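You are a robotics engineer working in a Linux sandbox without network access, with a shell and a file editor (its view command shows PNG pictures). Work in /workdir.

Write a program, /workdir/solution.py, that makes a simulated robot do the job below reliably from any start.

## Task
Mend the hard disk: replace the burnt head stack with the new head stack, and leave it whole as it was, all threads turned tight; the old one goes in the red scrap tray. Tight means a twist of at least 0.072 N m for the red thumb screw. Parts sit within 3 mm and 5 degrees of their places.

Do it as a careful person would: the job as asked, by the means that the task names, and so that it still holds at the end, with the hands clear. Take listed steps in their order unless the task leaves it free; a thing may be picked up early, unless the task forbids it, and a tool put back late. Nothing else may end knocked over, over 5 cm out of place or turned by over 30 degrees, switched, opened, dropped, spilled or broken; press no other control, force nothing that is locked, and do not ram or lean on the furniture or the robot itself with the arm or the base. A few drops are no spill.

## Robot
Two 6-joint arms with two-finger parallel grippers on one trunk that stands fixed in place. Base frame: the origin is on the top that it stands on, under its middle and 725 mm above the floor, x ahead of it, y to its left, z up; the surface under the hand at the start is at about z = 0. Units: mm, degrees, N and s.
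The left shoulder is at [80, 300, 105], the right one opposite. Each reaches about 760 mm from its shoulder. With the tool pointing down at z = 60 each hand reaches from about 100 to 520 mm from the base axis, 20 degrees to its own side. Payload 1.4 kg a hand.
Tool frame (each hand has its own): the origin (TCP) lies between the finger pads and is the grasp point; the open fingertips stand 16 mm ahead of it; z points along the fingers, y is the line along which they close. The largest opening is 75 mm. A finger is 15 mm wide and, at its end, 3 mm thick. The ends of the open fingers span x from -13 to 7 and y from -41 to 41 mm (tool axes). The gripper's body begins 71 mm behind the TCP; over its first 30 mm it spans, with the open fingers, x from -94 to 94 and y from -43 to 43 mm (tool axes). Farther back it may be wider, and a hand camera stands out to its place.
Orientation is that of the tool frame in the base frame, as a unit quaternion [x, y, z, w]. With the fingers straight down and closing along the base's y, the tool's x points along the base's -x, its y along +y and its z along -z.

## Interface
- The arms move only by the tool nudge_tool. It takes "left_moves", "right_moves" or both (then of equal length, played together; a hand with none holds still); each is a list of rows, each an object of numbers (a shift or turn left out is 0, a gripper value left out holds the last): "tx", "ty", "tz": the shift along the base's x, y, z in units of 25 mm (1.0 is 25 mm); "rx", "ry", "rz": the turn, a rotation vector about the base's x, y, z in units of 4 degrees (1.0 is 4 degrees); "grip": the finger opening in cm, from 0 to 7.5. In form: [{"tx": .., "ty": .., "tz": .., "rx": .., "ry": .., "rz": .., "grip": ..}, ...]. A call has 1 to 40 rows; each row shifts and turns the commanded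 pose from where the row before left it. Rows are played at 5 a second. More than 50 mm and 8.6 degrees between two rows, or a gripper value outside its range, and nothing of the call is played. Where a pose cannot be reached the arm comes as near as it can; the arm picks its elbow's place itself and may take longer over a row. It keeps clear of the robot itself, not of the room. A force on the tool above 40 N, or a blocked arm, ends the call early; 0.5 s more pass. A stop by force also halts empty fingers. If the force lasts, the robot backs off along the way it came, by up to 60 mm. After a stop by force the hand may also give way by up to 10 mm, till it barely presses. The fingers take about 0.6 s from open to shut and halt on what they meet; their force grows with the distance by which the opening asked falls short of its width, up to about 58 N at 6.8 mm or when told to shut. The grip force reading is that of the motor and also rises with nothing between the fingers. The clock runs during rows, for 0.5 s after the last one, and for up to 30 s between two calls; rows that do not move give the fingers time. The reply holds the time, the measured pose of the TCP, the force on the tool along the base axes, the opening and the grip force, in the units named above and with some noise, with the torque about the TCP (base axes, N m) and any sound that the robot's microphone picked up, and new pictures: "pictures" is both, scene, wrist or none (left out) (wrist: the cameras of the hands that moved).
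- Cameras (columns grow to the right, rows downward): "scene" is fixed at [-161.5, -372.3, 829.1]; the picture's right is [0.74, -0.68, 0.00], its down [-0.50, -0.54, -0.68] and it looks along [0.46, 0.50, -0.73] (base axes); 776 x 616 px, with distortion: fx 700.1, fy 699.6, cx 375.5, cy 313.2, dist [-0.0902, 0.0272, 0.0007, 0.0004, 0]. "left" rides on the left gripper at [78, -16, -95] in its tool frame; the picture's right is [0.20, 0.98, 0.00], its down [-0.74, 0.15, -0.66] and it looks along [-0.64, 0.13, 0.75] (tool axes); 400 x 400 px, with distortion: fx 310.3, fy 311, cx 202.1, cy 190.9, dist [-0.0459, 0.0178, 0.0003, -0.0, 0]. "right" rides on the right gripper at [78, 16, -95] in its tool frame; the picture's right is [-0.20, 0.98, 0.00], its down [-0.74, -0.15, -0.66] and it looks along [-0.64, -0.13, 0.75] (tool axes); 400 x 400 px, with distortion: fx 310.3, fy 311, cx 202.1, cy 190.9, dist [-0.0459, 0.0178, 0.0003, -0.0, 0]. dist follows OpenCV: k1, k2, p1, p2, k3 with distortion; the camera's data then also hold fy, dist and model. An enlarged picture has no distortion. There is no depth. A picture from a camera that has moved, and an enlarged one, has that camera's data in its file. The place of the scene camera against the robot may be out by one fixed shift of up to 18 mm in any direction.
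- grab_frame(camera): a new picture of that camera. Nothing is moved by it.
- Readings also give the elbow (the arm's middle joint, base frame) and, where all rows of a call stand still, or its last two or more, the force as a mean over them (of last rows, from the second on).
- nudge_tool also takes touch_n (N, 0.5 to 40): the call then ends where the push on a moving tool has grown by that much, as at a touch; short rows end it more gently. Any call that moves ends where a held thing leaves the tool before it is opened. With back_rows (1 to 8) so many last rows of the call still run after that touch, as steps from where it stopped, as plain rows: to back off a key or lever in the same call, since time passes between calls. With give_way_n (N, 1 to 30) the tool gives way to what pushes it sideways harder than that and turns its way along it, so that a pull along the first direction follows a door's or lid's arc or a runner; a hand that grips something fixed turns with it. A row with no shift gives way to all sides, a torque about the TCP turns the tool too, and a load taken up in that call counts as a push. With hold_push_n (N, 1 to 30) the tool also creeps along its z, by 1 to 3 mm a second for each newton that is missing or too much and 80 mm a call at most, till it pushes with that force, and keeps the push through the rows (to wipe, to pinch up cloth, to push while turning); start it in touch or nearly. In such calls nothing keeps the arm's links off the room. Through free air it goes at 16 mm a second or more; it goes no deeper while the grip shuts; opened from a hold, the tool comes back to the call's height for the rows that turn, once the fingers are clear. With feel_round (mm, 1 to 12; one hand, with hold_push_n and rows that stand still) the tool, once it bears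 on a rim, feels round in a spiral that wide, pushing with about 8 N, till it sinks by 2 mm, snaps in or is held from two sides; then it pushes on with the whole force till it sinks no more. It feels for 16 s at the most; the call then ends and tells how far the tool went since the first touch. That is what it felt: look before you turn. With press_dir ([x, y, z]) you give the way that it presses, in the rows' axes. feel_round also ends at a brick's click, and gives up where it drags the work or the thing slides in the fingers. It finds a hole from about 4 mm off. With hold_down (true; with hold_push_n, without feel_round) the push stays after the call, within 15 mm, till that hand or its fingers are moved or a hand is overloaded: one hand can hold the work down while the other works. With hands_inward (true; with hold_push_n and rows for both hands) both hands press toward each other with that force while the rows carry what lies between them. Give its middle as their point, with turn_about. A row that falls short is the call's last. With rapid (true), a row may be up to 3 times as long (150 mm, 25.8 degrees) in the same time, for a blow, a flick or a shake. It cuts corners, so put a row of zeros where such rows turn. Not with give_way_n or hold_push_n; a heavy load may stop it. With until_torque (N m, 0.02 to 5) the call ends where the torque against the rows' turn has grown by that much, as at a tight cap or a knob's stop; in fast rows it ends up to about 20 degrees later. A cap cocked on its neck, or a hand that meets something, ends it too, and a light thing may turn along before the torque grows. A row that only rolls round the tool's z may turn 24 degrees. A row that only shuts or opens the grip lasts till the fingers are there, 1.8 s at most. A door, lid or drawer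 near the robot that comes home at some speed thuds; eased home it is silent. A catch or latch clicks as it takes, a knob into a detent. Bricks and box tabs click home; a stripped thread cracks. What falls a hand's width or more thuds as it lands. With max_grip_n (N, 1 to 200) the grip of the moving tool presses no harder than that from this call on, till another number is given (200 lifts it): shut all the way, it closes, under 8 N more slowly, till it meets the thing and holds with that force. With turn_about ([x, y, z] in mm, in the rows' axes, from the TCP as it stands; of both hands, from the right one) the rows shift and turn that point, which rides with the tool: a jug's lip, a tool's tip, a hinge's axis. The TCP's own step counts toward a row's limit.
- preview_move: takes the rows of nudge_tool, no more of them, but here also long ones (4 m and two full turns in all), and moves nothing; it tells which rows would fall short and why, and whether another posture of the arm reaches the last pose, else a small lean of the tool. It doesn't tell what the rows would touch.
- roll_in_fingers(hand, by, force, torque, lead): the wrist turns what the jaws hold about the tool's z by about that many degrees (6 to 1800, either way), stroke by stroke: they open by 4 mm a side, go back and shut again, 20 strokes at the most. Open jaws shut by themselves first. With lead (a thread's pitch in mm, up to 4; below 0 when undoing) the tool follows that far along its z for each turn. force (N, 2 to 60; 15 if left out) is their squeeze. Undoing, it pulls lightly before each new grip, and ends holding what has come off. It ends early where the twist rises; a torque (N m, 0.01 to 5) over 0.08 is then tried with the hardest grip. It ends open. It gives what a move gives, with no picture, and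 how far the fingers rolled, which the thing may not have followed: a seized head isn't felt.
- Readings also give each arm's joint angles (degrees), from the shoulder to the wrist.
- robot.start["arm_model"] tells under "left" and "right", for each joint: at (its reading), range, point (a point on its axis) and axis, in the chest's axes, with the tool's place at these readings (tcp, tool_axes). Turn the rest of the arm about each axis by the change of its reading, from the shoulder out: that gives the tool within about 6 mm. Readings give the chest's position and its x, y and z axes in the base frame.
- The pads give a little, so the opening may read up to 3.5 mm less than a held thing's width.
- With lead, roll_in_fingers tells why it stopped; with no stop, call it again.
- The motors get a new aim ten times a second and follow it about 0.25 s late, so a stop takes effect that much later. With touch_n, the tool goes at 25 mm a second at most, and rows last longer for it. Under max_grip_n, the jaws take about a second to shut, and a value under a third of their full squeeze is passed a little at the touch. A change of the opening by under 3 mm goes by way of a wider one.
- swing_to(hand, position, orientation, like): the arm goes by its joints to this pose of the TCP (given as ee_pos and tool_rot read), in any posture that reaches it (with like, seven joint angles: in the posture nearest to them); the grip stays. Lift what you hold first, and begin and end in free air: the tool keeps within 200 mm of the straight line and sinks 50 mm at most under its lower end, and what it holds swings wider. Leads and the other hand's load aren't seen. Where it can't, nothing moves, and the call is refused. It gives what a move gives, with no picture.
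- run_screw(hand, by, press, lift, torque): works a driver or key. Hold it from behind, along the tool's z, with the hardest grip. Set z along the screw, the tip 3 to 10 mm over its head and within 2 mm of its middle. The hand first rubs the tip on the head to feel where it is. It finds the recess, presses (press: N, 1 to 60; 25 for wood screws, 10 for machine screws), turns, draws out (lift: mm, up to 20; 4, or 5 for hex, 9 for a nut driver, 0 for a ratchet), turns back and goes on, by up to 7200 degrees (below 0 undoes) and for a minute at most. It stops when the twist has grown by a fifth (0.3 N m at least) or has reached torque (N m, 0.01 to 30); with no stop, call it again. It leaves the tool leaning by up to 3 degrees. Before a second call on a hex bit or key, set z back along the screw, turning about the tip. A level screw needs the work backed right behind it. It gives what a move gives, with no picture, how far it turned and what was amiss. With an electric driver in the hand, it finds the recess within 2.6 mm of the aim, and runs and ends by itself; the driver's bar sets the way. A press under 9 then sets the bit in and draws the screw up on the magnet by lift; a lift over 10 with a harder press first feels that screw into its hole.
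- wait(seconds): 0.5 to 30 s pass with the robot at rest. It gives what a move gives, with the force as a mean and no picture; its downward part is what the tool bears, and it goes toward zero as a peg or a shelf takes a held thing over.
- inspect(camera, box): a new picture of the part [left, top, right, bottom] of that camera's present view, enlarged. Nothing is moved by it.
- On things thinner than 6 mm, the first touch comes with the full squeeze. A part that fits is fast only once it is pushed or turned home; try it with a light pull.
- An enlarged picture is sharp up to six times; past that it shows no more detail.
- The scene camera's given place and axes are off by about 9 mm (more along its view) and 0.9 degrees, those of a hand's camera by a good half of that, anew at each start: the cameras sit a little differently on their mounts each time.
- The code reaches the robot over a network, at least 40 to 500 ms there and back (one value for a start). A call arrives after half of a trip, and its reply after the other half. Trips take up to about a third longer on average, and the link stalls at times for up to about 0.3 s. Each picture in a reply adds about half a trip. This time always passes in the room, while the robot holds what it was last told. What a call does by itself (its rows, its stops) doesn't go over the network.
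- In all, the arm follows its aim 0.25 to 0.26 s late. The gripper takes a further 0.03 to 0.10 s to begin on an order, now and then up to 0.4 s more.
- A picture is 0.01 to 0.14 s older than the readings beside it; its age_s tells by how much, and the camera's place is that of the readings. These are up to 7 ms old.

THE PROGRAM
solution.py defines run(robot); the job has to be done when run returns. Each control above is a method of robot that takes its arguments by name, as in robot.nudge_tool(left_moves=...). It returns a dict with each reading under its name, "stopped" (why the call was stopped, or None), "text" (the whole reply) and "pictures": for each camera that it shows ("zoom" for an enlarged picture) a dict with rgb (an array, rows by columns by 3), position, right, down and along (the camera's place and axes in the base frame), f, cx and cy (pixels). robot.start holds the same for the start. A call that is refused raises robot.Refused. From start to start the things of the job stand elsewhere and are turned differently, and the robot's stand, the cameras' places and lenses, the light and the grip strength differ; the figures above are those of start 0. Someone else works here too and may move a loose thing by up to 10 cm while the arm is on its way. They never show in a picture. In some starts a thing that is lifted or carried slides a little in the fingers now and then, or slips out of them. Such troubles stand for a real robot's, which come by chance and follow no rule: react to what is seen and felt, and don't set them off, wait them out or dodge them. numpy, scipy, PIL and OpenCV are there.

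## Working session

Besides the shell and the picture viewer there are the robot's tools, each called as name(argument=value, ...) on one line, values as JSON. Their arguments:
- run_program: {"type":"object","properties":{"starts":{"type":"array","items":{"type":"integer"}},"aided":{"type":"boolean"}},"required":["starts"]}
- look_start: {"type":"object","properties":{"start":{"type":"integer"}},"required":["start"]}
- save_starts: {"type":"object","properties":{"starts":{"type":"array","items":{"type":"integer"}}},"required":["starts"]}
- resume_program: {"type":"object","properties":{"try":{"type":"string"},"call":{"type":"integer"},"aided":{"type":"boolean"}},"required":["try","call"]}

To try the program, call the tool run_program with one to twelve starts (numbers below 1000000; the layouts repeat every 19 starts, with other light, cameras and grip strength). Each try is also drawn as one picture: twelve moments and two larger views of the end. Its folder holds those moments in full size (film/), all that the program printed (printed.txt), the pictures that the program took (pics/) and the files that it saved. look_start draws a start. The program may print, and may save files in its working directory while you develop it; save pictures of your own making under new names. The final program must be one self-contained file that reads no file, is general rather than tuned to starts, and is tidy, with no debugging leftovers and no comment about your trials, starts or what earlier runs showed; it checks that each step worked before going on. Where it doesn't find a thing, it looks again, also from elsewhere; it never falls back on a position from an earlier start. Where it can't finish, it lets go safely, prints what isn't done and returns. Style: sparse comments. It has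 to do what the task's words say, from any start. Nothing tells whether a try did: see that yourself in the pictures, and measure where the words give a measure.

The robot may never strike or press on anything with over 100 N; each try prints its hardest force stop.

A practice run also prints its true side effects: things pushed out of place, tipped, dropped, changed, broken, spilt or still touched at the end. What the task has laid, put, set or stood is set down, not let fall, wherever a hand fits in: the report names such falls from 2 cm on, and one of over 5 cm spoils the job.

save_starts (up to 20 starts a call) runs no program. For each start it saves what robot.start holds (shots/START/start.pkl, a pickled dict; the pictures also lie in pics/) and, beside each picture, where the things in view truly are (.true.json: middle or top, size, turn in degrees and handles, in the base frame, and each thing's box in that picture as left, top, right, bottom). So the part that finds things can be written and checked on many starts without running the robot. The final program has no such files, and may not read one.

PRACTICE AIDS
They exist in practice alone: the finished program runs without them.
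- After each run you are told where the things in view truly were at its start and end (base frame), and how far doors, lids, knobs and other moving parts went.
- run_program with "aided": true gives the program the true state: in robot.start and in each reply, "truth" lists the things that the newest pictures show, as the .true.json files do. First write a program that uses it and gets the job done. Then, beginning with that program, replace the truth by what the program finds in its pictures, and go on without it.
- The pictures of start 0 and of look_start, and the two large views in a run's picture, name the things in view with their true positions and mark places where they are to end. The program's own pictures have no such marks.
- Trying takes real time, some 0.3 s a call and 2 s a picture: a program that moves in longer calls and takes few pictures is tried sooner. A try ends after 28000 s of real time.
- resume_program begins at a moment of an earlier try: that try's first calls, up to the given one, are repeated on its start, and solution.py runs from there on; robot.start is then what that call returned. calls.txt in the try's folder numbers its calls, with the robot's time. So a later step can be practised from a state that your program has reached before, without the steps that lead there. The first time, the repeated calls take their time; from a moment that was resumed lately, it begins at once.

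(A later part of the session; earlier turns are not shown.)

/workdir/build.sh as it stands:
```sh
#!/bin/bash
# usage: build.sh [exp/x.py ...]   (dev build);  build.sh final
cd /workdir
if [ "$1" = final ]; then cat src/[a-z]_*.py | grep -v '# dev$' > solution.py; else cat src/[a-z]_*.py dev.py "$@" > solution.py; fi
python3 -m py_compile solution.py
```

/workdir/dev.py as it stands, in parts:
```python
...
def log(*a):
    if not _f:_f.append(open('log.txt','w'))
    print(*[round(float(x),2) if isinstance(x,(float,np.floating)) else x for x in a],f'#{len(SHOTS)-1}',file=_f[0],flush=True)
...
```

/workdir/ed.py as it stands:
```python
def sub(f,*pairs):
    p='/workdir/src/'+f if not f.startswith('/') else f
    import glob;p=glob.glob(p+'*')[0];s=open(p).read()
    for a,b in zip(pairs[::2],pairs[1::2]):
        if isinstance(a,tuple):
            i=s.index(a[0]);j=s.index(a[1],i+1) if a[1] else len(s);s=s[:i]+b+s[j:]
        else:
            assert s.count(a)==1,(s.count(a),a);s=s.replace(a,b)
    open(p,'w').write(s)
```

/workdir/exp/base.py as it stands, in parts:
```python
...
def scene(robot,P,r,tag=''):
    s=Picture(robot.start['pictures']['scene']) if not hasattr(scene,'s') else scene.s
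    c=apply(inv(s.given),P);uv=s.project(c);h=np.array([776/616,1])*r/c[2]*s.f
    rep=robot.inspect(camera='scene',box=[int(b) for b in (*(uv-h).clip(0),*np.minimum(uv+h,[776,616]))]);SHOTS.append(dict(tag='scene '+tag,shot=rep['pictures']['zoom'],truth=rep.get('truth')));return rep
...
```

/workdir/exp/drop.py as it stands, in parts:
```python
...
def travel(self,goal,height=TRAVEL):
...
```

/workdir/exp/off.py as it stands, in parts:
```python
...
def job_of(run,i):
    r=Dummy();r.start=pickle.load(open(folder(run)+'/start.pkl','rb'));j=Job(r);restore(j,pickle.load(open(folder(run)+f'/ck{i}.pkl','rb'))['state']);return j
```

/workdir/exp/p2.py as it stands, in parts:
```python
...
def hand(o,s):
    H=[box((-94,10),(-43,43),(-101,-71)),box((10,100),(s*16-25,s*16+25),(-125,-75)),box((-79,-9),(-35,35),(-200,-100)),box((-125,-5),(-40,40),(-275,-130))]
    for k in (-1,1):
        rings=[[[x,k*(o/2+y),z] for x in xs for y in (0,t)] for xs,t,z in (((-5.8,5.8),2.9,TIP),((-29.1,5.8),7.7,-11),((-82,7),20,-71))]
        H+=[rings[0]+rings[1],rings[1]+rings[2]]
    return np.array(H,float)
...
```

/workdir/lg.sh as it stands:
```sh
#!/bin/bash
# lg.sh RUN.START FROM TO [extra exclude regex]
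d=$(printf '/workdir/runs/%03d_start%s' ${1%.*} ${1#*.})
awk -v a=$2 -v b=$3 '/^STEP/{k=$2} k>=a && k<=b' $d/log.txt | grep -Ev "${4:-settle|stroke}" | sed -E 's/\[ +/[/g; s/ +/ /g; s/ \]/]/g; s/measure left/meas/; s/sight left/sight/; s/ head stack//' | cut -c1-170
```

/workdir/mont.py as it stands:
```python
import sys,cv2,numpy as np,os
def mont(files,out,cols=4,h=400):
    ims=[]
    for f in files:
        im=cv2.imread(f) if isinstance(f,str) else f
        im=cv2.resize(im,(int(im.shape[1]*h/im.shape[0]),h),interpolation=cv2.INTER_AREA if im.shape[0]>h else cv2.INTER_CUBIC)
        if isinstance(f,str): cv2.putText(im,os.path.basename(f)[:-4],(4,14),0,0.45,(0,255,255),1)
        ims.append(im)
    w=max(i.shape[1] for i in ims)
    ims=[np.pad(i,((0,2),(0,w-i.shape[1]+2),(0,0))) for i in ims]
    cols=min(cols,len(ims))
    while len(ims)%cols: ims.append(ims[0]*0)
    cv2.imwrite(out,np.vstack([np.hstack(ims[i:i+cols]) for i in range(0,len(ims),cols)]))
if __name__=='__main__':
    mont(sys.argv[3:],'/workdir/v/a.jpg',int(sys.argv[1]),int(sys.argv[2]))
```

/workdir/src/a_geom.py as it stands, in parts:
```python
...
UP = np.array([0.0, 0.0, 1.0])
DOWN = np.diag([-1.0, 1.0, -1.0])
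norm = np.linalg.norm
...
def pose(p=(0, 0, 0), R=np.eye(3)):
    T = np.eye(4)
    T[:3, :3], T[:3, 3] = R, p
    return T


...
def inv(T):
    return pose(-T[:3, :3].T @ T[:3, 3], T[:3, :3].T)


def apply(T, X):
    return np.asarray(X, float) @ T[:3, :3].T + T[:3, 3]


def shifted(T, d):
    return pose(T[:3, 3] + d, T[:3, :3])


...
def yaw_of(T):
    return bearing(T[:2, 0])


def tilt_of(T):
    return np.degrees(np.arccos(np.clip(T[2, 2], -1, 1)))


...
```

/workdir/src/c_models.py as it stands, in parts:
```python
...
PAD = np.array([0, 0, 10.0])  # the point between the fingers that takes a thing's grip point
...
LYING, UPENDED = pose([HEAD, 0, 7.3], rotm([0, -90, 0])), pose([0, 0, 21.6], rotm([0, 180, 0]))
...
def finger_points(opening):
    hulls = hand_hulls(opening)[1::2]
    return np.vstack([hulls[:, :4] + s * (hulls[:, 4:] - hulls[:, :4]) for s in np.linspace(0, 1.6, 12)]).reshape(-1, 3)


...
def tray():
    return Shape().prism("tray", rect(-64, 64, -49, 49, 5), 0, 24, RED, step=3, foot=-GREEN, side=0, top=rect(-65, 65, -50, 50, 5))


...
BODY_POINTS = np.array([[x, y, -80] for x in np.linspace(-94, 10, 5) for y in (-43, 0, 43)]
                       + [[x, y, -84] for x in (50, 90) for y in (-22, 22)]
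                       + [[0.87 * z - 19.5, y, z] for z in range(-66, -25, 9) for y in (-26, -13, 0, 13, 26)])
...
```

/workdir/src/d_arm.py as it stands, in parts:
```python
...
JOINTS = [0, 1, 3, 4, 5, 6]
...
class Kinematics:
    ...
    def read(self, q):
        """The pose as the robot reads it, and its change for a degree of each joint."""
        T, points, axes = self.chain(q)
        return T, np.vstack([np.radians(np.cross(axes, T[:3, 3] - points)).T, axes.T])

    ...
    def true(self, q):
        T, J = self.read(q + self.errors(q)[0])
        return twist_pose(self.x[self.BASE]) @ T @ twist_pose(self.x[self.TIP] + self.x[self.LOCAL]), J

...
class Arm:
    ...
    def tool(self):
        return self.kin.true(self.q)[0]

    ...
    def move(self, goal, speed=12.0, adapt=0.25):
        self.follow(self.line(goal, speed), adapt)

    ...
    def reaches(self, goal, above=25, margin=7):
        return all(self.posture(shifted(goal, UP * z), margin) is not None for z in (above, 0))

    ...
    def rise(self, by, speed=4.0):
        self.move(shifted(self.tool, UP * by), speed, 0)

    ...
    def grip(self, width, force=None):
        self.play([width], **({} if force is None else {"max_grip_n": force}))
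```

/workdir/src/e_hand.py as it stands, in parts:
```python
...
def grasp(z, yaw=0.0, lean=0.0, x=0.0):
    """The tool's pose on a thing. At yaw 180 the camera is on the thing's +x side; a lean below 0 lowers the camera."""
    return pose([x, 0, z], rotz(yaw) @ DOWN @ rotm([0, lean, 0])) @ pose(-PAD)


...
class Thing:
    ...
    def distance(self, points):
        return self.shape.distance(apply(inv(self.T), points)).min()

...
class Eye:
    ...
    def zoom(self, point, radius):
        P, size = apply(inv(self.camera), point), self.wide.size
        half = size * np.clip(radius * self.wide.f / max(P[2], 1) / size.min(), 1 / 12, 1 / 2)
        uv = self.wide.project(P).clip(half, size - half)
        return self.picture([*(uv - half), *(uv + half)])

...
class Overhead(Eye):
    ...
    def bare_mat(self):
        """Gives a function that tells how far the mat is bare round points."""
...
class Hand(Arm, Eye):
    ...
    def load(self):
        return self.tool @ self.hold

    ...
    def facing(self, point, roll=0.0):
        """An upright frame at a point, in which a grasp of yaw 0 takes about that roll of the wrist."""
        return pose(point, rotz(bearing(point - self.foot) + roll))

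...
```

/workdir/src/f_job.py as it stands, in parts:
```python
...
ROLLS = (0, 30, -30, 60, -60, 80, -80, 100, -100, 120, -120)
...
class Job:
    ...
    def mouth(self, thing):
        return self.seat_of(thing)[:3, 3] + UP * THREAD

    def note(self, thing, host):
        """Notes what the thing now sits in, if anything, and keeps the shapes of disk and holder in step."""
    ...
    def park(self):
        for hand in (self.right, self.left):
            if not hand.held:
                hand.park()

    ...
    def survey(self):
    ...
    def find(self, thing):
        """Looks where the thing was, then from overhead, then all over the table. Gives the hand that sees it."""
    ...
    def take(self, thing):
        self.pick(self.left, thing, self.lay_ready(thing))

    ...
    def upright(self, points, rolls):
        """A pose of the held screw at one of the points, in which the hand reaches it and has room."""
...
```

```bash
cd /workdir && ./lg.sh 34.206 4 5 'stroke|sight|settle|hold' | cut -c1-150 | sed -n '58,130p'; python3 sh.py 3 500 34.206 82p 84p 86p 100p 104p 108p; ls runs/034_start206 runs/034_start206/film
```

```text
 peck [0. 0. 0.] [-0.94 -0.46 6.27 0.17 0.62 0.46] 1.57 #110
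 peck [0.8 0. 0.] [-0.39 -0.4 7.32 0.18 0.7 0.03] 2.62 #112
 peck [-0.8 0. 0.] [-3.53 0.91 5.51 1.18 2.1 0.82] 0.81 #114
 peck [0. 0.8 0.] [-1.79 0.56 4.01 0.61 0.98 0.28] -0.69 #116
 peck [-0. -0.8 0.] [-1.2 0.23 4.06 1.11 0.86 0.4] -0.64 #118
 peck [1.02 1.02 0.] [-0.32 1.85 3.27 0.68 0.67 -0.08] -1.43 #120
 peck [-1.02 -1.02 0.] [-3.32 -1.25 5.25 0.72 2.27 0.66] 0.55 #122
 peck [-1.02 1.02 0.] [-2.43 0.45 3.16 0.89 0.81 0.26] -1.54 #124
 peck [1.02 -1.02 0.] [-0.99 -1.33 5.34 0.18 0.6 -0.08] 0.64 #126
FAIL take out screw 2 the screw 2 does not go into its place #126
 peck [0. 0. 0.] [-0.86 0.72 2.5 0.76 0.49 -0.06] -2.2 #131
 peck [0. 0. 0.] [-1.15 0.84 2.89 1.26 0.92 0.09] -1.81 #133
 peck [0.8 0. 0.] [-0.8 -0. 3.12 0.84 1.05 0.38] -1.58 #135
 peck [-0.8 0. 0.] [-0.66 0.44 1.29 0.8 -0.03 0.05] -3.41 #137
 home [-0.29 -0.04 1.11 0.22 -0.19 -0.1] #138
 meas screw 2 0.12 28 [-9.5 -5.67 -4.81 0.51 -2.76 -0.01] #139
 meas screw 2 0.85 135 [-0.34 0.53 0.73 -0. -0.16 0.] #140
 meas screw 2 0.88 139 [-0.36 -0.66 -0.6 -0.07 -0.01 0.] #141
 meas screw 2 0.94 149 [0.04 -0.25 -0.44 0.04 0.27 -0.] #142
 meas screw 2 0.92 145 [0.24 0.05 0.33 0.07 0.06 -0.] #143
 close screw 2 14.5 13.6 27.6 [0.67 -0. 15.91] #143
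 peck [0. 0. 0.] [-1.4 -0.05 3.43 -0.05 1.05 0.13] -4.57 #148
 home [-0.26 0.02 0.51 0.14 -0.13 0.02] #149
 meas screw 2 0.86 136 [0.14 -0.2 0.02 -0.01 0.14 -0.] #150
STEP 5 take out screw 3 calls 496 clock None #150
 span (np.int64(-110), np.int64(115)) #150
 meas screw 3 0.87 137 [-0.08 -0.05 0.02 -0.03 -0.14 -0.] #153
 rise screw 3 [-0.08 -0.05 0.02] 0.0 #153
 meas screw 3 0.82 131 [-0. -0.36 0.26 0.18 -0.22 -0.] #155
 rise screw 3 [-0. -0.36 3.13] 2.87 #155
 close screw 3 14.5 13.6 27.6 [0.04 0.95 16.57] #155
 meas cover 0.94 117 [-0.47 0.84 -0. -0.1 0.12 0.11] #156
 meas cover 0.9 152 [-0.3 -0.29 -0.18 -0.05 0.05 -0.04] #157
 host lifted -0.08 of 9.32 #157
DROP screw 3 [351.02 231.85 50.08] #158
FAIL take out screw 3 dropped #158
 meas screw 3 0.02 11 [0.02 -1.25 -0.09 0.04 0.01 -0.] #160
 meas screw 3 0.3 42 [-18.14 -11.27 -8.95 -12.82 3.51 -0.5] #161
 meas screw 3 0.02 12 [-3.41 -2.02 -0.37 0.04 -0.09 -0.] #162
 meas screw 3 0.05 18 [-6.97 -1.09 -1.47 0.04 -0.18 0.] #163
 spot fallen screw [(0.99, [318.0, 240.0]), (0.85, [357.0, 180.0]), (0.76, [232.0, -262.0]), (0.72, [370.0, -256.0]), (0.65, [232.0, -276.0])] #169
 measure scene fallen screw 0.89 103 [5.64 -1.38 2.89 0.22 -90.06 -0.29] #170
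 meas fallen screw 0.79 97 [-8.37 6.1 -4.45 0.1 0.82 0.22] #171
 spot fallen screw [(0.91, [318.0, 245.0]), (0.91, [317.0, 245.0]), (0.66, [320.0, 240.0]), (0.62, [317.0, 240.0]), (0.61, [402.0, 235.0])] #172
 meas fallen screw 0.8 99 [9.78 -0.26 -5.29 0.21 -89.25 0.07] #173
 meas fallen screw 0.78 95 [-0.3 -0.7 0.41 -0.12 0.69 0.47] #174
 spot fallen screw [(0.72, [320.0, 246.0]), (0.72, [319.0, 243.0]), (0.68, [357.0, 198.0]), (0.63, [321.0, 243.0]), (0.62, [358.0, 164.0])] #175
 meas fallen screw 0.81 99 [-0.57 1.56 -0.42 0.05 -0.69 0.53] #176
 meas stand 1.0 54 [-0.29 -1.63 1.08 -0.05 0.08 0.05] #178
ways 2 [1.11, 1.87] #178
place left [0. 0. 8. 31.26 -0. 177.27] to [435. 60.] -110.2 #179
 meas fallen screw 0.89 98 [1.91 -1.03 -0.57 -0.01 -0.09 -0.04] #180
 meas fallen screw 0.76 81 [-0.89 -0.43 -0.54 -0.27 0.13 -0.04] #181
 meas fallen screw 0.8 90 [-0.5 0.6 -0.21 -0.06 0.22 -0.01] #182
 close fallen screw 14.5 13.4 28.5 [-1.09 0.02 9.06] #182
 down [0.23 0.36 -0.93] #184
 meas fallen screw 0.85 92 [0.68 -1.19 0.59 -0.13 0.05 -0.03] #185
 meas fallen screw 0.87 102 [0.65 -0.46 0.56 0.74 -0.23 -1.07] #186
 meas fallen screw 0.88 108 [0.95 1.31 0.39 -0.17 0.03 0.03] #187
 meas fallen screw 0.81 99 [-0.61 -0.24 -0.4 -0.21 0.01 0.04] #188
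 meas fallen screw 0.66 84 [0.12 0.22 -0.03 -0.02 -0.03 0.03] #189
 close fallen screw 14.5 13.6 27.6 [-0.17 0.17 9.58] #189
place left [3.4 0. 9.5 0. 36. 0.] to [210. 195.] -110.2 #191
 down [0.84 -3.57 6.67] #192
 meas fallen screw 0.56 74 [-4.22 0.95 -14.83 0.97 12.37 3.75] #193
 meas fallen screw 0.63 85 [1.03 -0.57 4.75 0.02 -1.34 -2.01] #194
 spot fallen screw [(1.01, [208.0, 189.0]), (1.01, [209.0, 189.0]), (0.86, [208.0, 185.0]), (0.86, [209.0, 185.0]), (0.0, [207.0, 239.0])] #195
 meas fallen screw 0.68 149 [1.13 0.09 -10.08 -0.09 -0.07 -105.58] #196
 meas fallen screw 0.79 159 [0.16 0.16 -10.37 -2.2 2.82 -105.62] #197
 meas fallen screw 0.69 151 [0.3 4.15 -9.91 -3.44 4.28 -105.48] #198
 meas fallen screw 0.73 159 [0.73 3.84 -10.52 0.44 -0.89 -105.49] #199
 meas stand 1.0 103 [0.02 0.1 -0.21 -0.08 -0.21 0.35] #200
 meas fallen screw 0.82 131 [-0.41 -0.37 0.26 0. 0.27 -0.11] #201
runs/034_start206:
calls.txt
ck0.pkl
ck1.pkl
ck2.pkl
ck3.pkl
ck4.pkl
ck5.pkl
ck6.pkl
film
film.png
log.txt
pics
printed.txt
rec.pkl
solution.py
start.pkl

runs/034_start206/film:
00_0s.png
01_40s.png
02_97s.png
03_155s.png
04_250s.png
05_357s.png
06_591s.png
07_814s.png
08_1006s.png
09_1177s.png
10_1448s.png
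11_1668s.png
```

View /workdir/v/a.jpg

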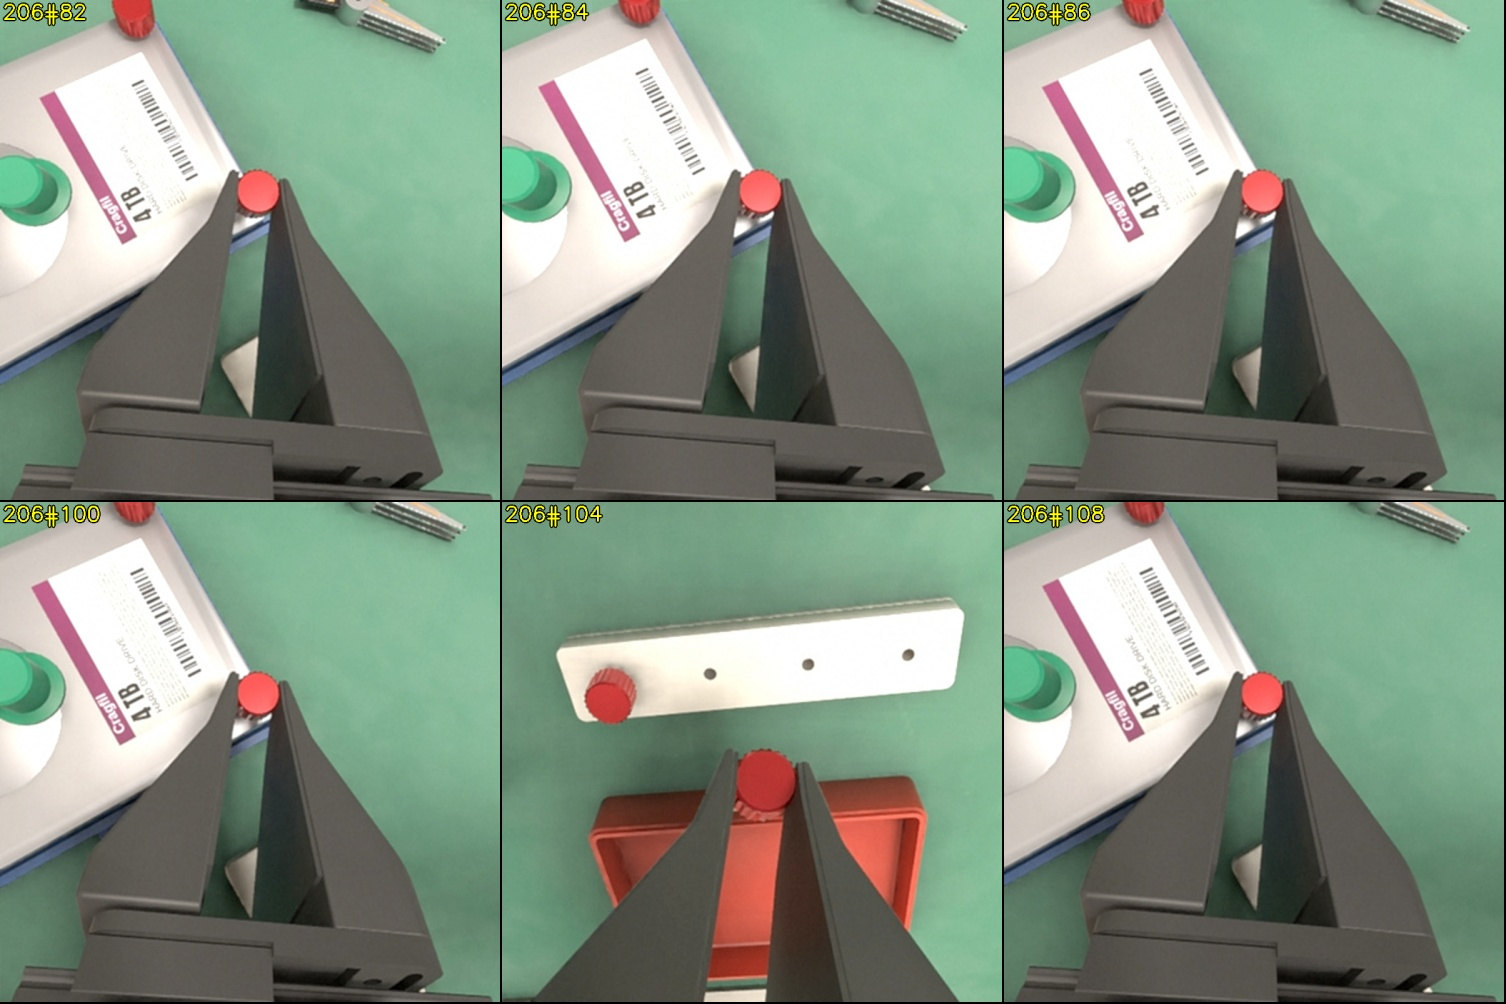

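```bash
cd /workdir && cat src/c_models.py; sed -n '/^class Shape/,/^def /p' src/b_vision.py
```

```text
# ---------------------------------------------------------------- the shapes of the things

TIP = 15.8
PAD = np.array([0, 0, 10.0])  # the point between the fingers that takes a thing's grip point
POSTS = [(-66, 43.5), (66, -43.5), (-66, -43.5), (66, 43.5)]
HOLDER_HOLES = [-48, -16, 16, 48]
COVER_SEAT = flat_pose(0, 0, 13.5)
STACK_SEAT = flat_pose(-40, -8, 15, 69)
MAGNET_SEAT = STACK_SEAT @ flat_pose(-20, 0, 3)
PARKED = flat_pose(0, 0.2, 0, 0.55)  # a head stack on its pivot, with the heads in the ramp
SCREW_HOME, THREAD, PITCH = 23.0, 3.02, 0.5
HEAD = 16.0  # how far above its tip a screw is held
LYING, UPENDED = pose([HEAD, 0, 7.3], rotm([0, -90, 0])), pose([0, 0, 21.6], rotm([0, 180, 0]))


def fingers(opening, kind):
    shape = Shape()
    for k in (-1, 1):
        end = rect(-5.8, 5.8, *sorted(k * (opening / 2 + np.array([0, 2.9]))))
        knee = rect(-29.1, 5.8, *sorted(k * (opening / 2 + np.array([0.5, 7.7]))))
        shape.prism("finger", knee, -11, TIP, kind, step=1, foot=0, top=end)
    return shape


def hand_hulls(opening):
    hulls = [[[x, y, z] for z in (-68, -100) for x in (-94, 20) for y in (-44, 44)]]
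    for k in (-1, 1):
        rings = [[[x, k * (opening / 2 + y), z] for x in xs for y in (0, thick)]
                 for xs, thick, z in (((-5.8, 5.8), 2.9, TIP), ((-29.1, 5.8), 7.7, -11), ((-82, 7), 34, -71))]
        hulls += [rings[0] + rings[1], rings[1] + rings[2]]
    return np.array(hulls, float)


def finger_points(opening):
    hulls = hand_hulls(opening)[1::2]
    return np.vstack([hulls[:, :4] + s * (hulls[:, 4:] - hulls[:, :4]) for s in np.linspace(0, 1.6, 12)]).reshape(-1, 3)


def cradle():
    shape = Shape().prism("cradle", rect(-78.9, 78.9, -56.15, 56.15), 0, 11.1, BLUE, step=3)
    shape.prism("tab", rect(-11, 11, -69, 69), 0, 3)
    for y in (-63.4, 63.4):
        shape.prism("bolt", circle(2.95, 0, y, 12), 3.8, 3.8, LIGHT)
    return shape


def cover():
    shape = Shape().prism("cover", rect(-73.3, 73.3, -50.6, 50.6), -0.3, 17.3, -GREEN, step=2.5, foot=LIGHT, side=0)
    shape.prism("label", rect(-62.06, -24.56, -33.06, 33.06), 17.3, 17.3, LIGHT)
    shape.prism("stripe", rect(-24.56, -18.06, -33.06, 33.06), 17.3, 17.3, RED)
    for x, y in POSTS:
        shape.prism("hole", circle(2.4, x, y, 12), 17.4, 17.4, -LIGHT)
    shape.prism("knob", circle(9), 19.1, 34.4, GREEN, foot=0)
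    return shape.prism("flange", circle(12.95), 17.3, 19.1, GREEN)


def body():
    shape = Shape().prism("rim", rect(-73.3, 73.3, -50.6, 50.6), 5, 13.2)
    for x, y in POSTS:
        shape.prism("post", circle(4.5, x, y), 14, 25.5, side=ANY).prism("post", circle(3.66, x, y, 16), 28.5, 28.5, ANY)
        shape.prism("post", circle(1.76, x, y, 12), 28.5, 28.5, -LIGHT)
    shape.prism("floor", rect(-69.45, 69.45, -47, 47), 13.9, 13.9, LIGHT, step=4)
    shape.prism("socket", rect(-66.3, -53.7, 8.2, 31.8, 1), 13.9, 19.2, -LIGHT)
    shape.prism("socket", rect(-64.55, -55.45, 11.9, 28.1), 19.2, 19.2, -BLUE, step=1.5)
    shape.prism("platter", circle(47.5, 21, 0, 96), 18, 23.8, ANY, ANY, step=4, foot=0, side=0)
    shape.prism("spindle", circle(16, 21), 25.2, 25.2, ANY)
    bay = Shape().prism("washer", circle(6.97), -0.07, -0.07, ANY)
    bay.prism("pivot", circle(2.05, n=24), 0, 9, side=ANY, step=1.5).prism("pivot", circle(1.27, n=12), 10.84, 10.84, ANY)
    bay.prism("yoke", rect(-27.9, -12.1, -20.9, 20.9, 4.75), -1, 2.67, ANY, foot=0, side=0)
    for k in (-1, 1):
        bay.prism("ramp", rect(45.1, 52, 4 * k - 1.45, 4 * k + 1.45), -1.1, 11.1, -BLUE, step=1.5)
        bay.prism("pin", circle(1.57, -20, 16.6 * k, 24), 3, 6.5, side=ANY, step=1)
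    return shape.plus(bay, STACK_SEAT)


def stack(wire):
    """The origin is the foot of its bore, and x points to the heads."""
    shape = Shape().prism("hub", circle(7.53), 0, 12.75, ANY, ANY)
    shape.prism("bore", circle(2.14, n=16), 12.75, 12.75, -LIGHT)
    shape.prism("arms", wedge(5, 4.91, 51.82, 0.93), 2.28, 10.75, ANY, side=0, step=2)
    shape.prism("coil", wedge(-26.59, 10.36, -6, 4.69), 6.94, 7.61, ANY, side=0, step=2)
    shape.prism("wire", wedge(-24.91, 8.16, -10.15, 4.03), 7.61, 7.61, wire, step=1.3)
    return shape.prism("wire", wedge(-21.56, 3.96, -14.21, 1.72), 7.61, 7.61, -wire, step=1.3)


def magnet():
    shape = Shape().prism("plate", rect(-7.85, 7.85, -20.8, 20.8, 4.75), 6.08, 10.36, ANY, ANY, step=1.5, foot=0, side=0)
    for y in (-16.55, 16.55):
        shape.prism("dot", circle(1.44, 0, y, 16), 10.6, 10.6, -LIGHT)
        shape.prism("boss", circle(3.88, 0, y, 24), -0.1, 6.08, foot=ANY, side=ANY, step=1.5)
    return shape


def screw():
    """The origin is its tip."""
    shape = Shape().prism("head", circle(7.32, n=64), 11.35, 21, RED, ANY, side=0, top=circle(7.12, n=64))
    shape.prism("head", circle(7.12, n=64), 21, 21.6, RED, ANY, foot=0, side=0, top=circle(6.46, n=64))
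    shape.prism("collar", circle(4.8), 8, 11.35, foot=RED)
    return shape.prism("shaft", circle(1.5), 0.35, 8, foot=ANY, side=ANY, step=0.8)


def holder():
    shape = Shape().prism("bar", rect(-64, 64, -13, 13, 3), 0, 11.8, LIGHT, LIGHT, step=3, foot=0, side=0)
    for x in HOLDER_HOLES:
        shape.prism("hole", circle(2.1, x, 0, 16), 12, 12, -LIGHT)
    return shape


def stand():
    shape = Shape().prism("plate", rect(-70, 70, -25, 25, 4), 0, 6, LIGHT, LIGHT, step=3, foot=0, side=0)
    for x in (-40, 40):
        shape.prism("collar", circle(6.5, x, n=12), 6, 12).prism("peg", circle(2, x, n=8), 12, 23)
    return shape


def tray():
    return Shape().prism("tray", rect(-64, 64, -49, 49, 5), 0, 24, RED, step=3, foot=-GREEN, side=0, top=rect(-65, 65, -50, 50, 5))


# The robot's own posts as x, y, radius and height, with the room that the arms leave round them.
TRUNK = np.array([[0, 0, 44, 2000], [0, 0, 70, 110], [60, 300, 90, 190], [60, -300, 90, 190]], float)
BODY_POINTS = np.array([[x, y, -80] for x in np.linspace(-94, 10, 5) for y in (-43, 0, 43)]
                       + [[x, y, -84] for x in (50, 90) for y in (-22, 22)]
                       + [[0.87 * z - 19.5, y, z] for z in range(-66, -25, 9) for y in (-26, -13, 0, 13, 26)])
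HAND_POINTS = np.vstack([finger_points(50)[:64], BODY_POINTS])


class Shape:
    """A thing built of upright convex prisms, kept as points along their edges."""

    def __init__(self):
        self.rows = np.zeros((0, 15))
        self.solids, self.corners, self.names = [], [], []

    def prism(self, name, outline, z0, z1, rim=0, crease=0, step=2.5, foot=None, side=None, top=None):
        """rim, foot and side tell the outline's kind of edge there, crease that of the top's near edges."""
        foot, side = (rim if k is None else k for k in (foot, side))
        part, rows = len(self.names), []
        low = np.c_[outline, np.full(len(outline), z0)]
        high = np.c_[outline if top is None else top, np.full(len(outline), z1)]
        rise = unit(high - low) if z1 > z0 else np.tile(UP, (len(low), 1))
        out = unit(np.cross(np.roll(low, -1, 0) - low, rise))
        loops = [(high, UP, out, rim, crease), (low, -UP, out, foot, 0)] if z1 > z0 else [(high, UP, 0.02 * out - UP, rim, 0)]
        for loop, cap, sides, kind, inner in loops:
            for p, d, n in zip(loop, np.roll(loop, -1, 0) - loop, sides):
                count = max(1, round(norm(d) / step))
                rows += [[*(p + (k + 0.5) / count * d), *unit(d), *cap, *n, kind, inner, part] for k in range(count)]
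        count = round((z1 - z0) / step * 1.5)
        for i, (p, d) in enumerate(zip(low, high - low)):
            rows += [[*(p + (k + 0.5) / count * d), *rise[i], *out[i - 1], *out[i], side, 0, part] for k in range(count)]
        rows = np.array(rows)
        self.rows = np.vstack([self.rows, rows[(rows[:, 12:14] != 0).any(1)]])
        self.names.append(name)
        if z1 > z0:
            every = max(1, len(low) // 16)
            self.corners.append(np.vstack([low[::every], high[::every]]))
            self.solids.append(hull_planes(self.corners[-1], -0.12))
        return self

    def plus(self, other, T=np.eye(4), edges=True):
        both, rows = Shape(), other.rows.copy() if edges else other.rows[:0].copy()
        rows[:, :12] = (rows[:, :12].reshape(-1, 3) @ T[:3, :3].T).reshape(-1, 12)
        rows[:, :3] += T[:3, 3]
        rows[:, 14] += len(self.names)
        both.rows, both.names = np.vstack([self.rows, rows]), self.names + other.names
        both.solids = self.solids + other.solids_at(T)
        both.corners = self.corners + [apply(T, c) for c in other.corners]
        return both

    def only(self, *names):
        some = Shape().plus(self)
        some.rows = some.rows[[self.names[int(part)] in names for part in some.rows[:, 14]]]
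        return some

    @property
    def middle(self):
        return (self.rows[:, :3].min(0) + self.rows[:, :3].max(0)) / 2

    @property
    def radius(self):
        return norm(self.rows[:, :3] - self.middle, axis=1).max()

    def distance(self, X):
        """A lower bound of each point's distance from the shape."""
        return np.min([(X @ planes[:, :3].T + planes[:, 3]).max(-1) for planes in self.solids], 0)

    def solids_at(self, T):
        return [planes @ inv(T) for planes in self.solids]

    def edges(self, pic, T, anywhere=False):
        """The edge points in view: row, pixel, outward normal, kind, pixel shift for a twist."""
        eye, rows = inv(T)[:3, 3], self.rows
        sight = unit(eye - rows[:, :3])
        first, second = (sight * rows[:, 6:9]).sum(1), (sight * rows[:, 9:12]).sum(1)
        both = (first > 0) & (second > 0)
        kind = np.where(both, rows[:, 13], np.where((first > 0) | (second > 0), rows[:, 12], 0)).astype(int)
        P = apply(T, rows[:, :3])
        keep = np.flatnonzero((kind != 0) & (P[:, 2] > 20))
        if not anywhere:
            keep = keep[pic.holds(pic.project(P[keep]), 4)]
            keep = keep[~hidden(P[keep], np.zeros(3), pic.blockers)]
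        keep = keep[~hidden(rows[keep, :3], eye, self.solids)]
        rows, P, R = rows[keep], P[keep], T[:3, :3]
        flow = np.zeros((len(P), 2, 3))
        flow[:, 0, 0] = flow[:, 1, 1] = 1
        flow[:, :, 2] = -P[:, :2] / P[:, 2:]
        flow = (flow * (pic.f / P[:, 2, None, None])) @ R
        facing = np.where(first[keep, None] > 0, rows[:, 6:9], rows[:, 9:12])
        other = rows[:, 6:9] + rows[:, 9:12] - facing
        outward = other - facing * (other * facing).sum(1, keepdims=True)
        normal = unit(np.einsum("nij,nj->ni", flow, rows[:, 3:6])[:, ::-1] * [1, -1])
        normal *= np.sign(np.einsum("ni,nij,nj->n", normal, flow, outward))[:, None]
        flow = np.concatenate([flow, np.radians(np.cross(rows[:, None, :3], flow))], 2)
        return keep, pic.project(P), normal, kind[keep], flow


def find_edges(pic, uv, normal, kind, reach):
```

```bash
cd /workdir && cat exp/off.py && cat > /tmp/a.py <<'E'
exec(open('exp/off.py').read())
R=pickle.load(open('runs/034_start206/rec.pkl','rb'));S=R['shots']
C=pickle.load(open('runs/034_start206/ck4.pkl','rb'))['state']['things']
H=C['screw holder']['T'];print(H[:3,3],yaw_of(H))
for i in (84,86,100,108):
    s=S[i];tool=s['cam']@inv(s['mount'])
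    print(i,tool[:3,3],tilt_of(tool@pose(R=DOWN) if 0 else tool))
    for x in (-48,):
        print('  head top in tool',apply(inv(tool),apply(H,[x,0,25.6])))
    P=apply(tool,BODY_POINTS);print('  low body',P[:,2].min(),BODY_POINTS[P[:,2].argmin()])
E
python3 /tmp/a.py
```

```text
import sys,pickle,time,glob; sys.path[:0]=['exp','.']
for f in sorted(glob.glob('src/[a-z]_*.py'))+['dbg.py','dev.py']: exec(compile(open(f).read(),f,'exec'))
from mont import mont
from sh import load,img,rgb_of,folder
def log(*a): pass
def note_fit(*a): pass
def pic_of(s):
    p=Picture({**s['shot'],'rgb':rgb_of(s)})
    if 'mount' in s:p.blockers=[hull_planes(apply(inv(s['mount']),h),1.2) for h in hand_hulls(s['opening'])]
    return p
def back(p,T,uv,z):
    C=inv(T);d=C[:3,:3]@p.rays(uv);return C[:3,3]+d*(z-C[2,3])/d[2]
class Dummy: pass
def job_of(run,i):
    r=Dummy();r.start=pickle.load(open(folder(run)+'/start.pkl','rb'));j=Job(r);restore(j,pickle.load(open(folder(run)+f'/ck{i}.pkl','rb'))['state']);return j
[342.14 215.79  -0.17] 90.37983840145999
84 [252.44 102.47  59.26] 132.5619254932226
  head top in tool [-97.97 -30.26 -54.66]
  low body 42.996641786310384 [-94.  43. -80.]
86 [253.16 102.58  59.24] 132.56155386890703
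  head top in tool [-97.47 -30.15 -54.28]
  low body 43.06132552125456 [-94.  43. -80.]
100 [252.36 102.51  57.89] 133.23371990803545
  head top in tool [-97.46 -30.76 -54.51]
  low body 43.23859653791233 [-94.  43. -80.]
108 [253.89 102.6   59.66] 133.171033296223
  head top in tool [-97.91 -29.81 -52.7 ]
  low body 44.96801043572249 [-94.  43. -80.]
```

View /workdir/runs/034_start206/film/06_591s.png

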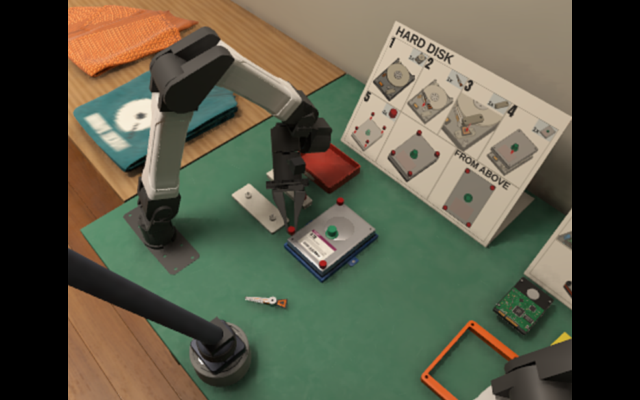

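```bash
cd /workdir && cat > /tmp/a.py <<'E'
exec(open('exp/off.py').read())
R=pickle.load(open('runs/034_start206/rec.pkl','rb'));S=R['shots']
j=job_of('34.206',4);print(j.left.lead);print(job_of('34.206',5).left.lead)
for i in range(S[80]['call'],S[89]['call']):
    k,kw,o=R['rec'][i]
    if k=='inspect':print('  pic');continue
    rows=kw.get('left_moves',[])
    d=np.array([[r.get(a,0) for a in('tx','ty','tz')] for r in rows]).reshape(-1,3)*25
    q=np.array(o['left_joint angles'])[JOINTS]
    print(k[:5],len(rows),np.cumsum(d,0)[:,2].min() .round(1) if len(d) else 0,d.sum(0),np.array(o['left_ee_pos']),q,np.array(o['left_wrist_force']))
print(j.left.kin.true(q)[1])
E
python3 /tmp/a.py
```

```text
[[-0.62 -1.4  -1.05 -0.8  -0.88 -0.61]
 [ 0.6   1.14  0.83  0.75  0.73  0.63]]
[[-0.62 -1.48 -0.99 -0.73 -0.82 -0.5 ]
 [ 0.66  1.04  0.81  0.91  0.78  0.49]]
nudge 22 20.1 [-180.78   77.45   25.85] [244.4  99.6  66.6] [ 16.5  19.7 117.   65.1  47.1  55.4] [-0.9 -0.1 -1.1]
  pic
  pic
nudge 7 -16.9 [  0.49  -0.69 -11.51] [245.1  98.2  56.8] [ 16.7  20.4 118.4  61.9  46.9  55.7] [-2.7 -0.5 -0.4]
  pic
  pic
nudge 4 -1.5 [-0.44 -0.24 -0.19] [245.2  98.1  56.9] [ 16.7  20.4 118.4  61.8  46.9  55.8] [ 0.9  0.6 -0.4]
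nudge 4 -1.3 [ 0.1  -0.12  0.05] [245.5  98.2  56.9] [ 16.6  20.4 118.4  61.8  46.9  55.7] [-0.6 -0.4 -0.5]
nudge 4 -1.3 [0.24 0.22 0.05] [245.6  98.2  56.9] [ 16.6  20.4 118.3  61.8  46.9  55.7] [-0.7  0.  -0.1]
nudge 9 -11.3 [-1.62  0.48 -7.36] [244.9  97.   58.1] [ 16.6  21.  118.2  62.4  45.8  55.6] [-5.5  0.2  4.5]
nudge 5 -2.9 [ 0.88 -1.81  6.79] [245.1  96.9  58.4] [ 16.5  20.9 118.3  62.3  45.8  55.6] [-0.9 -1.   1.5]
swing 0 0 [0. 0. 0.] [245.2  97.   58.5] [ 16.5  20.9 118.2  62.3  45.8  55.5] [-0.6 -0.7  2.2]
nudge 5 0.3 [0.95 1.31 0.67] [245.5  98.   57.1] [ 16.6  20.5 118.2  62.   46.9  55.8] [-0.3  0.7 -1.2]
  pic
  pic
nudge 4 -2.0 [-0.25  0.06 -0.09] [245.7  98.2  57. ] [ 16.6  20.5 118.2  62.   46.9  55.8] [ 0.8  0.2 -0.6]
nudge 9 -11.3 [-1.49  0.5  -7.36] [245.1  96.   58.6] [ 16.7  21.1 118.1  62.5  45.7  55.8] [-4.  -0.1  4.6]
nudge 5 -3.7 [ 0.96 -2.71  6.46] [245.   95.5  58.8] [ 16.8  21.  118.1  62.4  45.6  55.8] [1.1 0.4 2.4]
nudge 5 -1.7 [0.74 2.65 0.72] [246.1  98.5  56.7] [ 16.6  20.5 118.1  62.   47.1  55.9] [ 1.5 -0.9  0.2]
  pic
  pic
nudge 4 -3.0 [ 0.23  0.51 -0.85] [246.1  98.8  56.5] [ 16.6  20.5 118.1  62.   47.2  55.8] [-1.1  0.7  0.1]
nudge 4 -2.6 [ 0.01  0.16 -0.07] [246.   98.8  56.4] [ 16.6  20.5 118.1  62.   47.2  55.8] [1.1 0.4 0.4]
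nudge 4 -4.2 [ 0.05  0.1  -0.33] [246.3  99.   56.5] [ 16.5  20.5 118.1  62.   47.3  55.8] [ 0.1 -0.1  0. ]
nudge 4 -2.6 [0.24 0.16 0.29] [246.4  99.1  56.4] [ 16.5  20.5 118.1  62.   47.4  55.8] [-0.5 -0.2  0.5]
nudge 9 -11.2 [-1.6   0.46 -7.36] [245.2  97.6  57.5] [ 16.7  21.2 117.8  62.9  46.5  55.5] [-4.5  0.3  5.2]
swing 0 0 [0. 0. 0.] [245.2  97.6  57.5] [ 16.7  21.2 117.8  62.9  46.5  55.5] [-3.5 -0.2  4.5]
nudge 5 -2.0 [ 0.34 -2.08  7.35] [245.2  97.3  57.8] [ 16.7  21.1 117.8  62.9  46.4  55.5] [-1.7  0.1  1.8]
nudge 5 -2.3 [0.18 0.09 0.58] [246.2  98.3  56. ] [ 16.8  20.4 118.2  61.8  47.4  56.2] [ 0.4 -0.5  0.3]
  pic
[[-3.58 -0.78 -4.91 -2.5  -0.37  0.61]
 [-3.29  0.23  1.47  0.75  1.83 -0.47]
 [-0.   -3.83 -2.21  1.4  -2.32  0.01]
 [ 0.    0.29  0.29  0.29  0.9   0.44]
 [ 0.    0.96  0.96  0.96 -0.27  0.59]
 [-1.    0.    0.    0.   -0.35  0.68]]
```

```bash
cd /workdir && cat > /tmp/a.py <<'E'
exec(open('exp/off.py').read())
R=pickle.load(open('runs/034_start206/rec.pkl','rb'));S=R['shots']
last={}
for i in range(40,150):
    for o in S[i]['truth'] or []:
        if 'centre' not in o: continue
        key=o['name']
        if 'screw' in key and 'holder' not in key: continue
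        v=np.r_[o['centre'],o.get('turn_deg',o.get('turn',0))]
        if key not in last or norm(v-last[key])>0.3: print(i,key,v);last[key]=v
print(S[84]['truth'][0])
E
python3 /tmp/a.py; python3 -c "
import cv2
ims=[cv2.imread(f'/workdir/runs/034_start206/film/{n}.png') for n in ('06_591s','07_814s','08_1006s')]
print(ims[0].shape)
import numpy as np
cv2.imwrite('/workdir/v/a.jpg',np.hstack([cv2.resize(i[110:270,220:370],None,fx=4,fy=4,interpolation=cv2.INTER_CUBIC) for i in ims]))"
```

```text
40 new head stack [125.  29.   7.   0.]
40 hard disk cover [310.  50.  32.   0.]
40 hard disk body [310.  50.  17.   0.]
40 rugged case shell [ 310. -470.   23.    0.]
40 bridge board [ 440. -470.    8.    0.]
40 screw holder [339. 215.   6.   0.]
40 red scrap tray [445. 210.  12.   0.]
40 yellow shock pad [ 460. -395.    3.    0.]
40 head stack stand [258. 215.  12.   0.]
40 hard disk leaflet [629.  39. 133.   0.]
40 orange sealing frame [ 302. -305.    7.    0.]
42 slim laptop drive [ 465. -300.   23.    0.]
46 folded teal t-shirt [274. 628.  29.   0.]
46 folded teal t-shirt [281. 631.   9.   0.]
46 portable drive leaflet [ 634. -470.  133.    0.]
47 folded teal t-shirt [274. 628.  29.   0.]
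47 folded teal t-shirt [281. 631.   9.   0.]
48 folded teal t-shirt [274. 628.  29.   0.]
48 folded teal t-shirt [281. 631.   9.   0.]
49 folded teal t-shirt [274. 628.  29.   0.]
49 folded teal t-shirt [281. 631.   9.   0.]
50 folded teal t-shirt [274. 628.  29.   0.]
50 folded teal t-shirt [281. 631.   9.   0.]
51 folded teal t-shirt [274. 628.  29.   0.]
51 folded teal t-shirt [281. 631.   9.   0.]
52 folded teal t-shirt [274. 628.  29.   0.]
52 folded teal t-shirt [281. 631.   9.   0.]
64 folded teal t-shirt [274. 628.  29.   0.]
64 folded teal t-shirt [281. 631.   9.   0.]
85 screw holder [340. 215.   6.   0.]
89 screw holder [340. 216.   6.   0.]
91 screw holder [341. 216.   6.   0.]
104 screw holder [342. 216.   6.   0.]
121 screw holder [343. 216.   6.   0.]
{'name': 'new head stack', 'centre': [125.0, 29.0, 7.0], 'size': [78.0, 39.0, 13.0], 'yaw': -30.0, 'tilt': 0, 'foot_top_z': [0.0, 13.0]}
(400, 640, 3)
```

View /workdir/v/a.jpg

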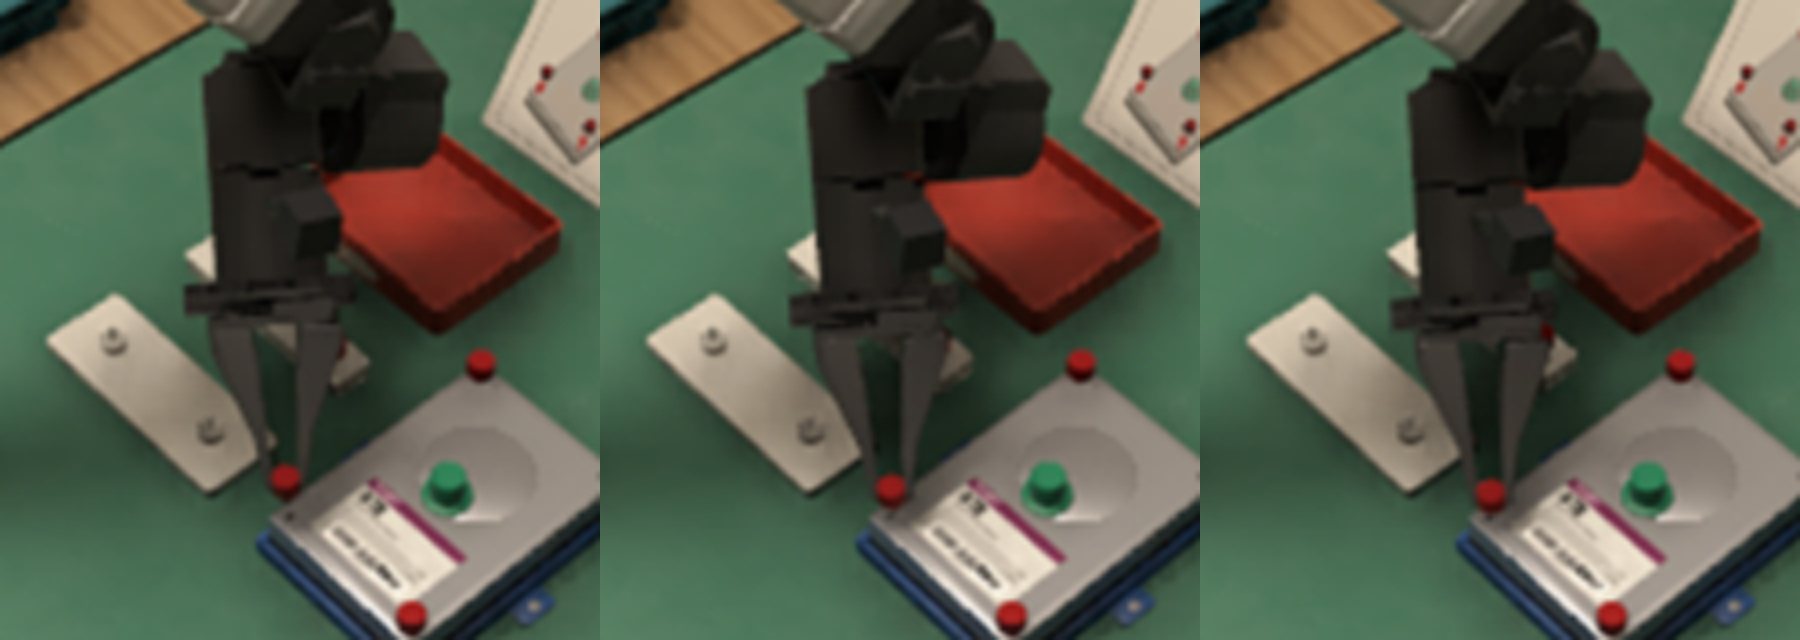

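```bash
cd /workdir && python3 - <<'E'
from ed import sub
sub('c_', '''BODY_POINTS = np.array([[x, y, -80] for x in np.linspace(-94, 10, 5) for y in (-43, 0, 43)]
                       + [[x, y, -84] for x in (50, 90) for y in (-22, 22)]
                       + [[0.87 * z - 19.5, y, z] for z in range(-66, -25, 9) for y in (-26, -13, 0, 13, 26)])
HAND_POINTS = np.vstack([finger_points(50)[:64], BODY_POINTS])''',
'''BODY_POINTS = np.array([[x, y, -80] for x in np.linspace(-94, 10, 5) for y in (-43, 0, 43)]
                       + [[x, y, -84] for x in (50, 90) for y in (-22, 22)]
                       + [[1.4 * z - 14, s * z, z] for z in range(-58, -20, 7) for s in np.linspace(-0.65, 0.65, 7)])
HAND_POINTS = np.vstack([finger_points(50)[:64], BODY_POINTS])''')
sub('f_', '''            if room > 0.5 and hand.reaches(tool):''','''            if room > (0.5 if self.failures < 3 else -3) and hand.reaches(tool):''',
'''first = min(self.failures, len(ways) - 1)''','''first = min(self.failures % 3, len(ways) - 1)''',
'''        if hand.held is not thing:
            self.take(thing)
        places =''','''        if hand.held is not thing:
            self.find(thing)
            if self.tray.distance(thing.middle) < 0:
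                return
            self.take(thing)
        places =''',
'''            except Failure as failure:
                print(f"Trouble''','''            except (Failure, ValueError, self.left.robot.Refused) as failure:
                print(f"Trouble''')
E
cat > /tmp/a.py <<'E'
exec(open('exp/off.py').read())
for n in range(200,212):
    j=job_of(f'31.{n}',3);h=j.left;out=[]
    for t in j.screws: j.note(t,j.holder)
    for t in j.screws:
        h.held,h.hold=t,inv(j.lying.fitting[0])@LYING;t.T=np.eye(4);c=[]
        for r in ROLLS:
            try: j.upright([j.mouth(t)],[r]);c.append(r)
            except Failure: pass
        out.append(c)
    print(n,j.disk.T[:2,3].round(),round(yaw_of(j.disk.T)),out)
E
python3 /tmp/a.py
```

```text
200 [271.  -2.] 0 [[], [100, -100], [], [100, 120]]
201 [314.  41.] 0 [[100, -100, 120, -120], [100, -100], [-100, -120], []]
202 [262.  56.] -1 [[120, -120], [100, -100], [], [100, 120]]
203 [255.   2.] 1 [[], [100, -100, 120], [], [100, 120]]
204 [262.  87.] 0 [[80, -80, 120, -120], [100, -100], [], []]
205 [259.   9.] 0 [[], [100, -100], [], [100, 120]]
206 [313.  51.] 0 [[-100, 120, -120], [100, -100], [-100, -120], [100, 120]]
207 [261.   7.] 0 [[], [100, -100], [], [100, 120]]
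208 [257. 104.] 0 [[-100, 120, -120], [100, -100], [-120], [100]]
209 [262.  -6.] 0 [[], [100, -100, 120], [], [100, 120]]
210 [307.  -2.] 0 [[-100, 120, -120], [-100], [-100, -120], [100, 120]]
211 [260. -11.] 0 [[], [-100], [], [100, 120]]
```

```bash
cd /workdir && cat > exp/r_body.py <<'E'
def main(job):
    job.survey();h=job.left;h.grip(13.4)
    room=job.scene.bare_mat() if job.park() is None else 0
    for lean in (48,56,66,-56):
        best=None
        for x in range(150,420,30):
            for y in range(-180,150,30):
                for roll in (100,-100,80,-80,120,-120,60,-60,0):
                    T=h.facing(np.array([x,y,0.]),roll)@grasp(15,lean=lean)
                    r=room(apply(T,np.vstack([HAND_POINTS,[[-60,0,-200],[0,0,-200]]]))).min()
                    if r>8 and (best is None or r>best[0]) and h.reaches(T,55):best=r,T
        if best is None: log('none',lean);continue
        T=best[1];h.travel(shifted(T,55*UP),95)
        for k in range(16):
            a=apply(h.tool,PAD)[2];h.move(shifted(T,(51-4*k)*UP),4,0);b=apply(h.tool,PAD)[2]
            log(lean,66-4*k,b,180-tilt_of(h.tool),apply(h.tool,[-95,0,-58])[2],apply(h.tool,[-94,0,-71])[2],apply(h.tool,[94,0,-84])[2],h.reply['left_wrist_force'])
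            if b>66-4*k+5:break
        job.scene.zoom(apply(h.tool,[0,0,-60]),120)
        h.rise(50,8)
E
./build.sh exp/r_body.py
```

```text
(no output)
```

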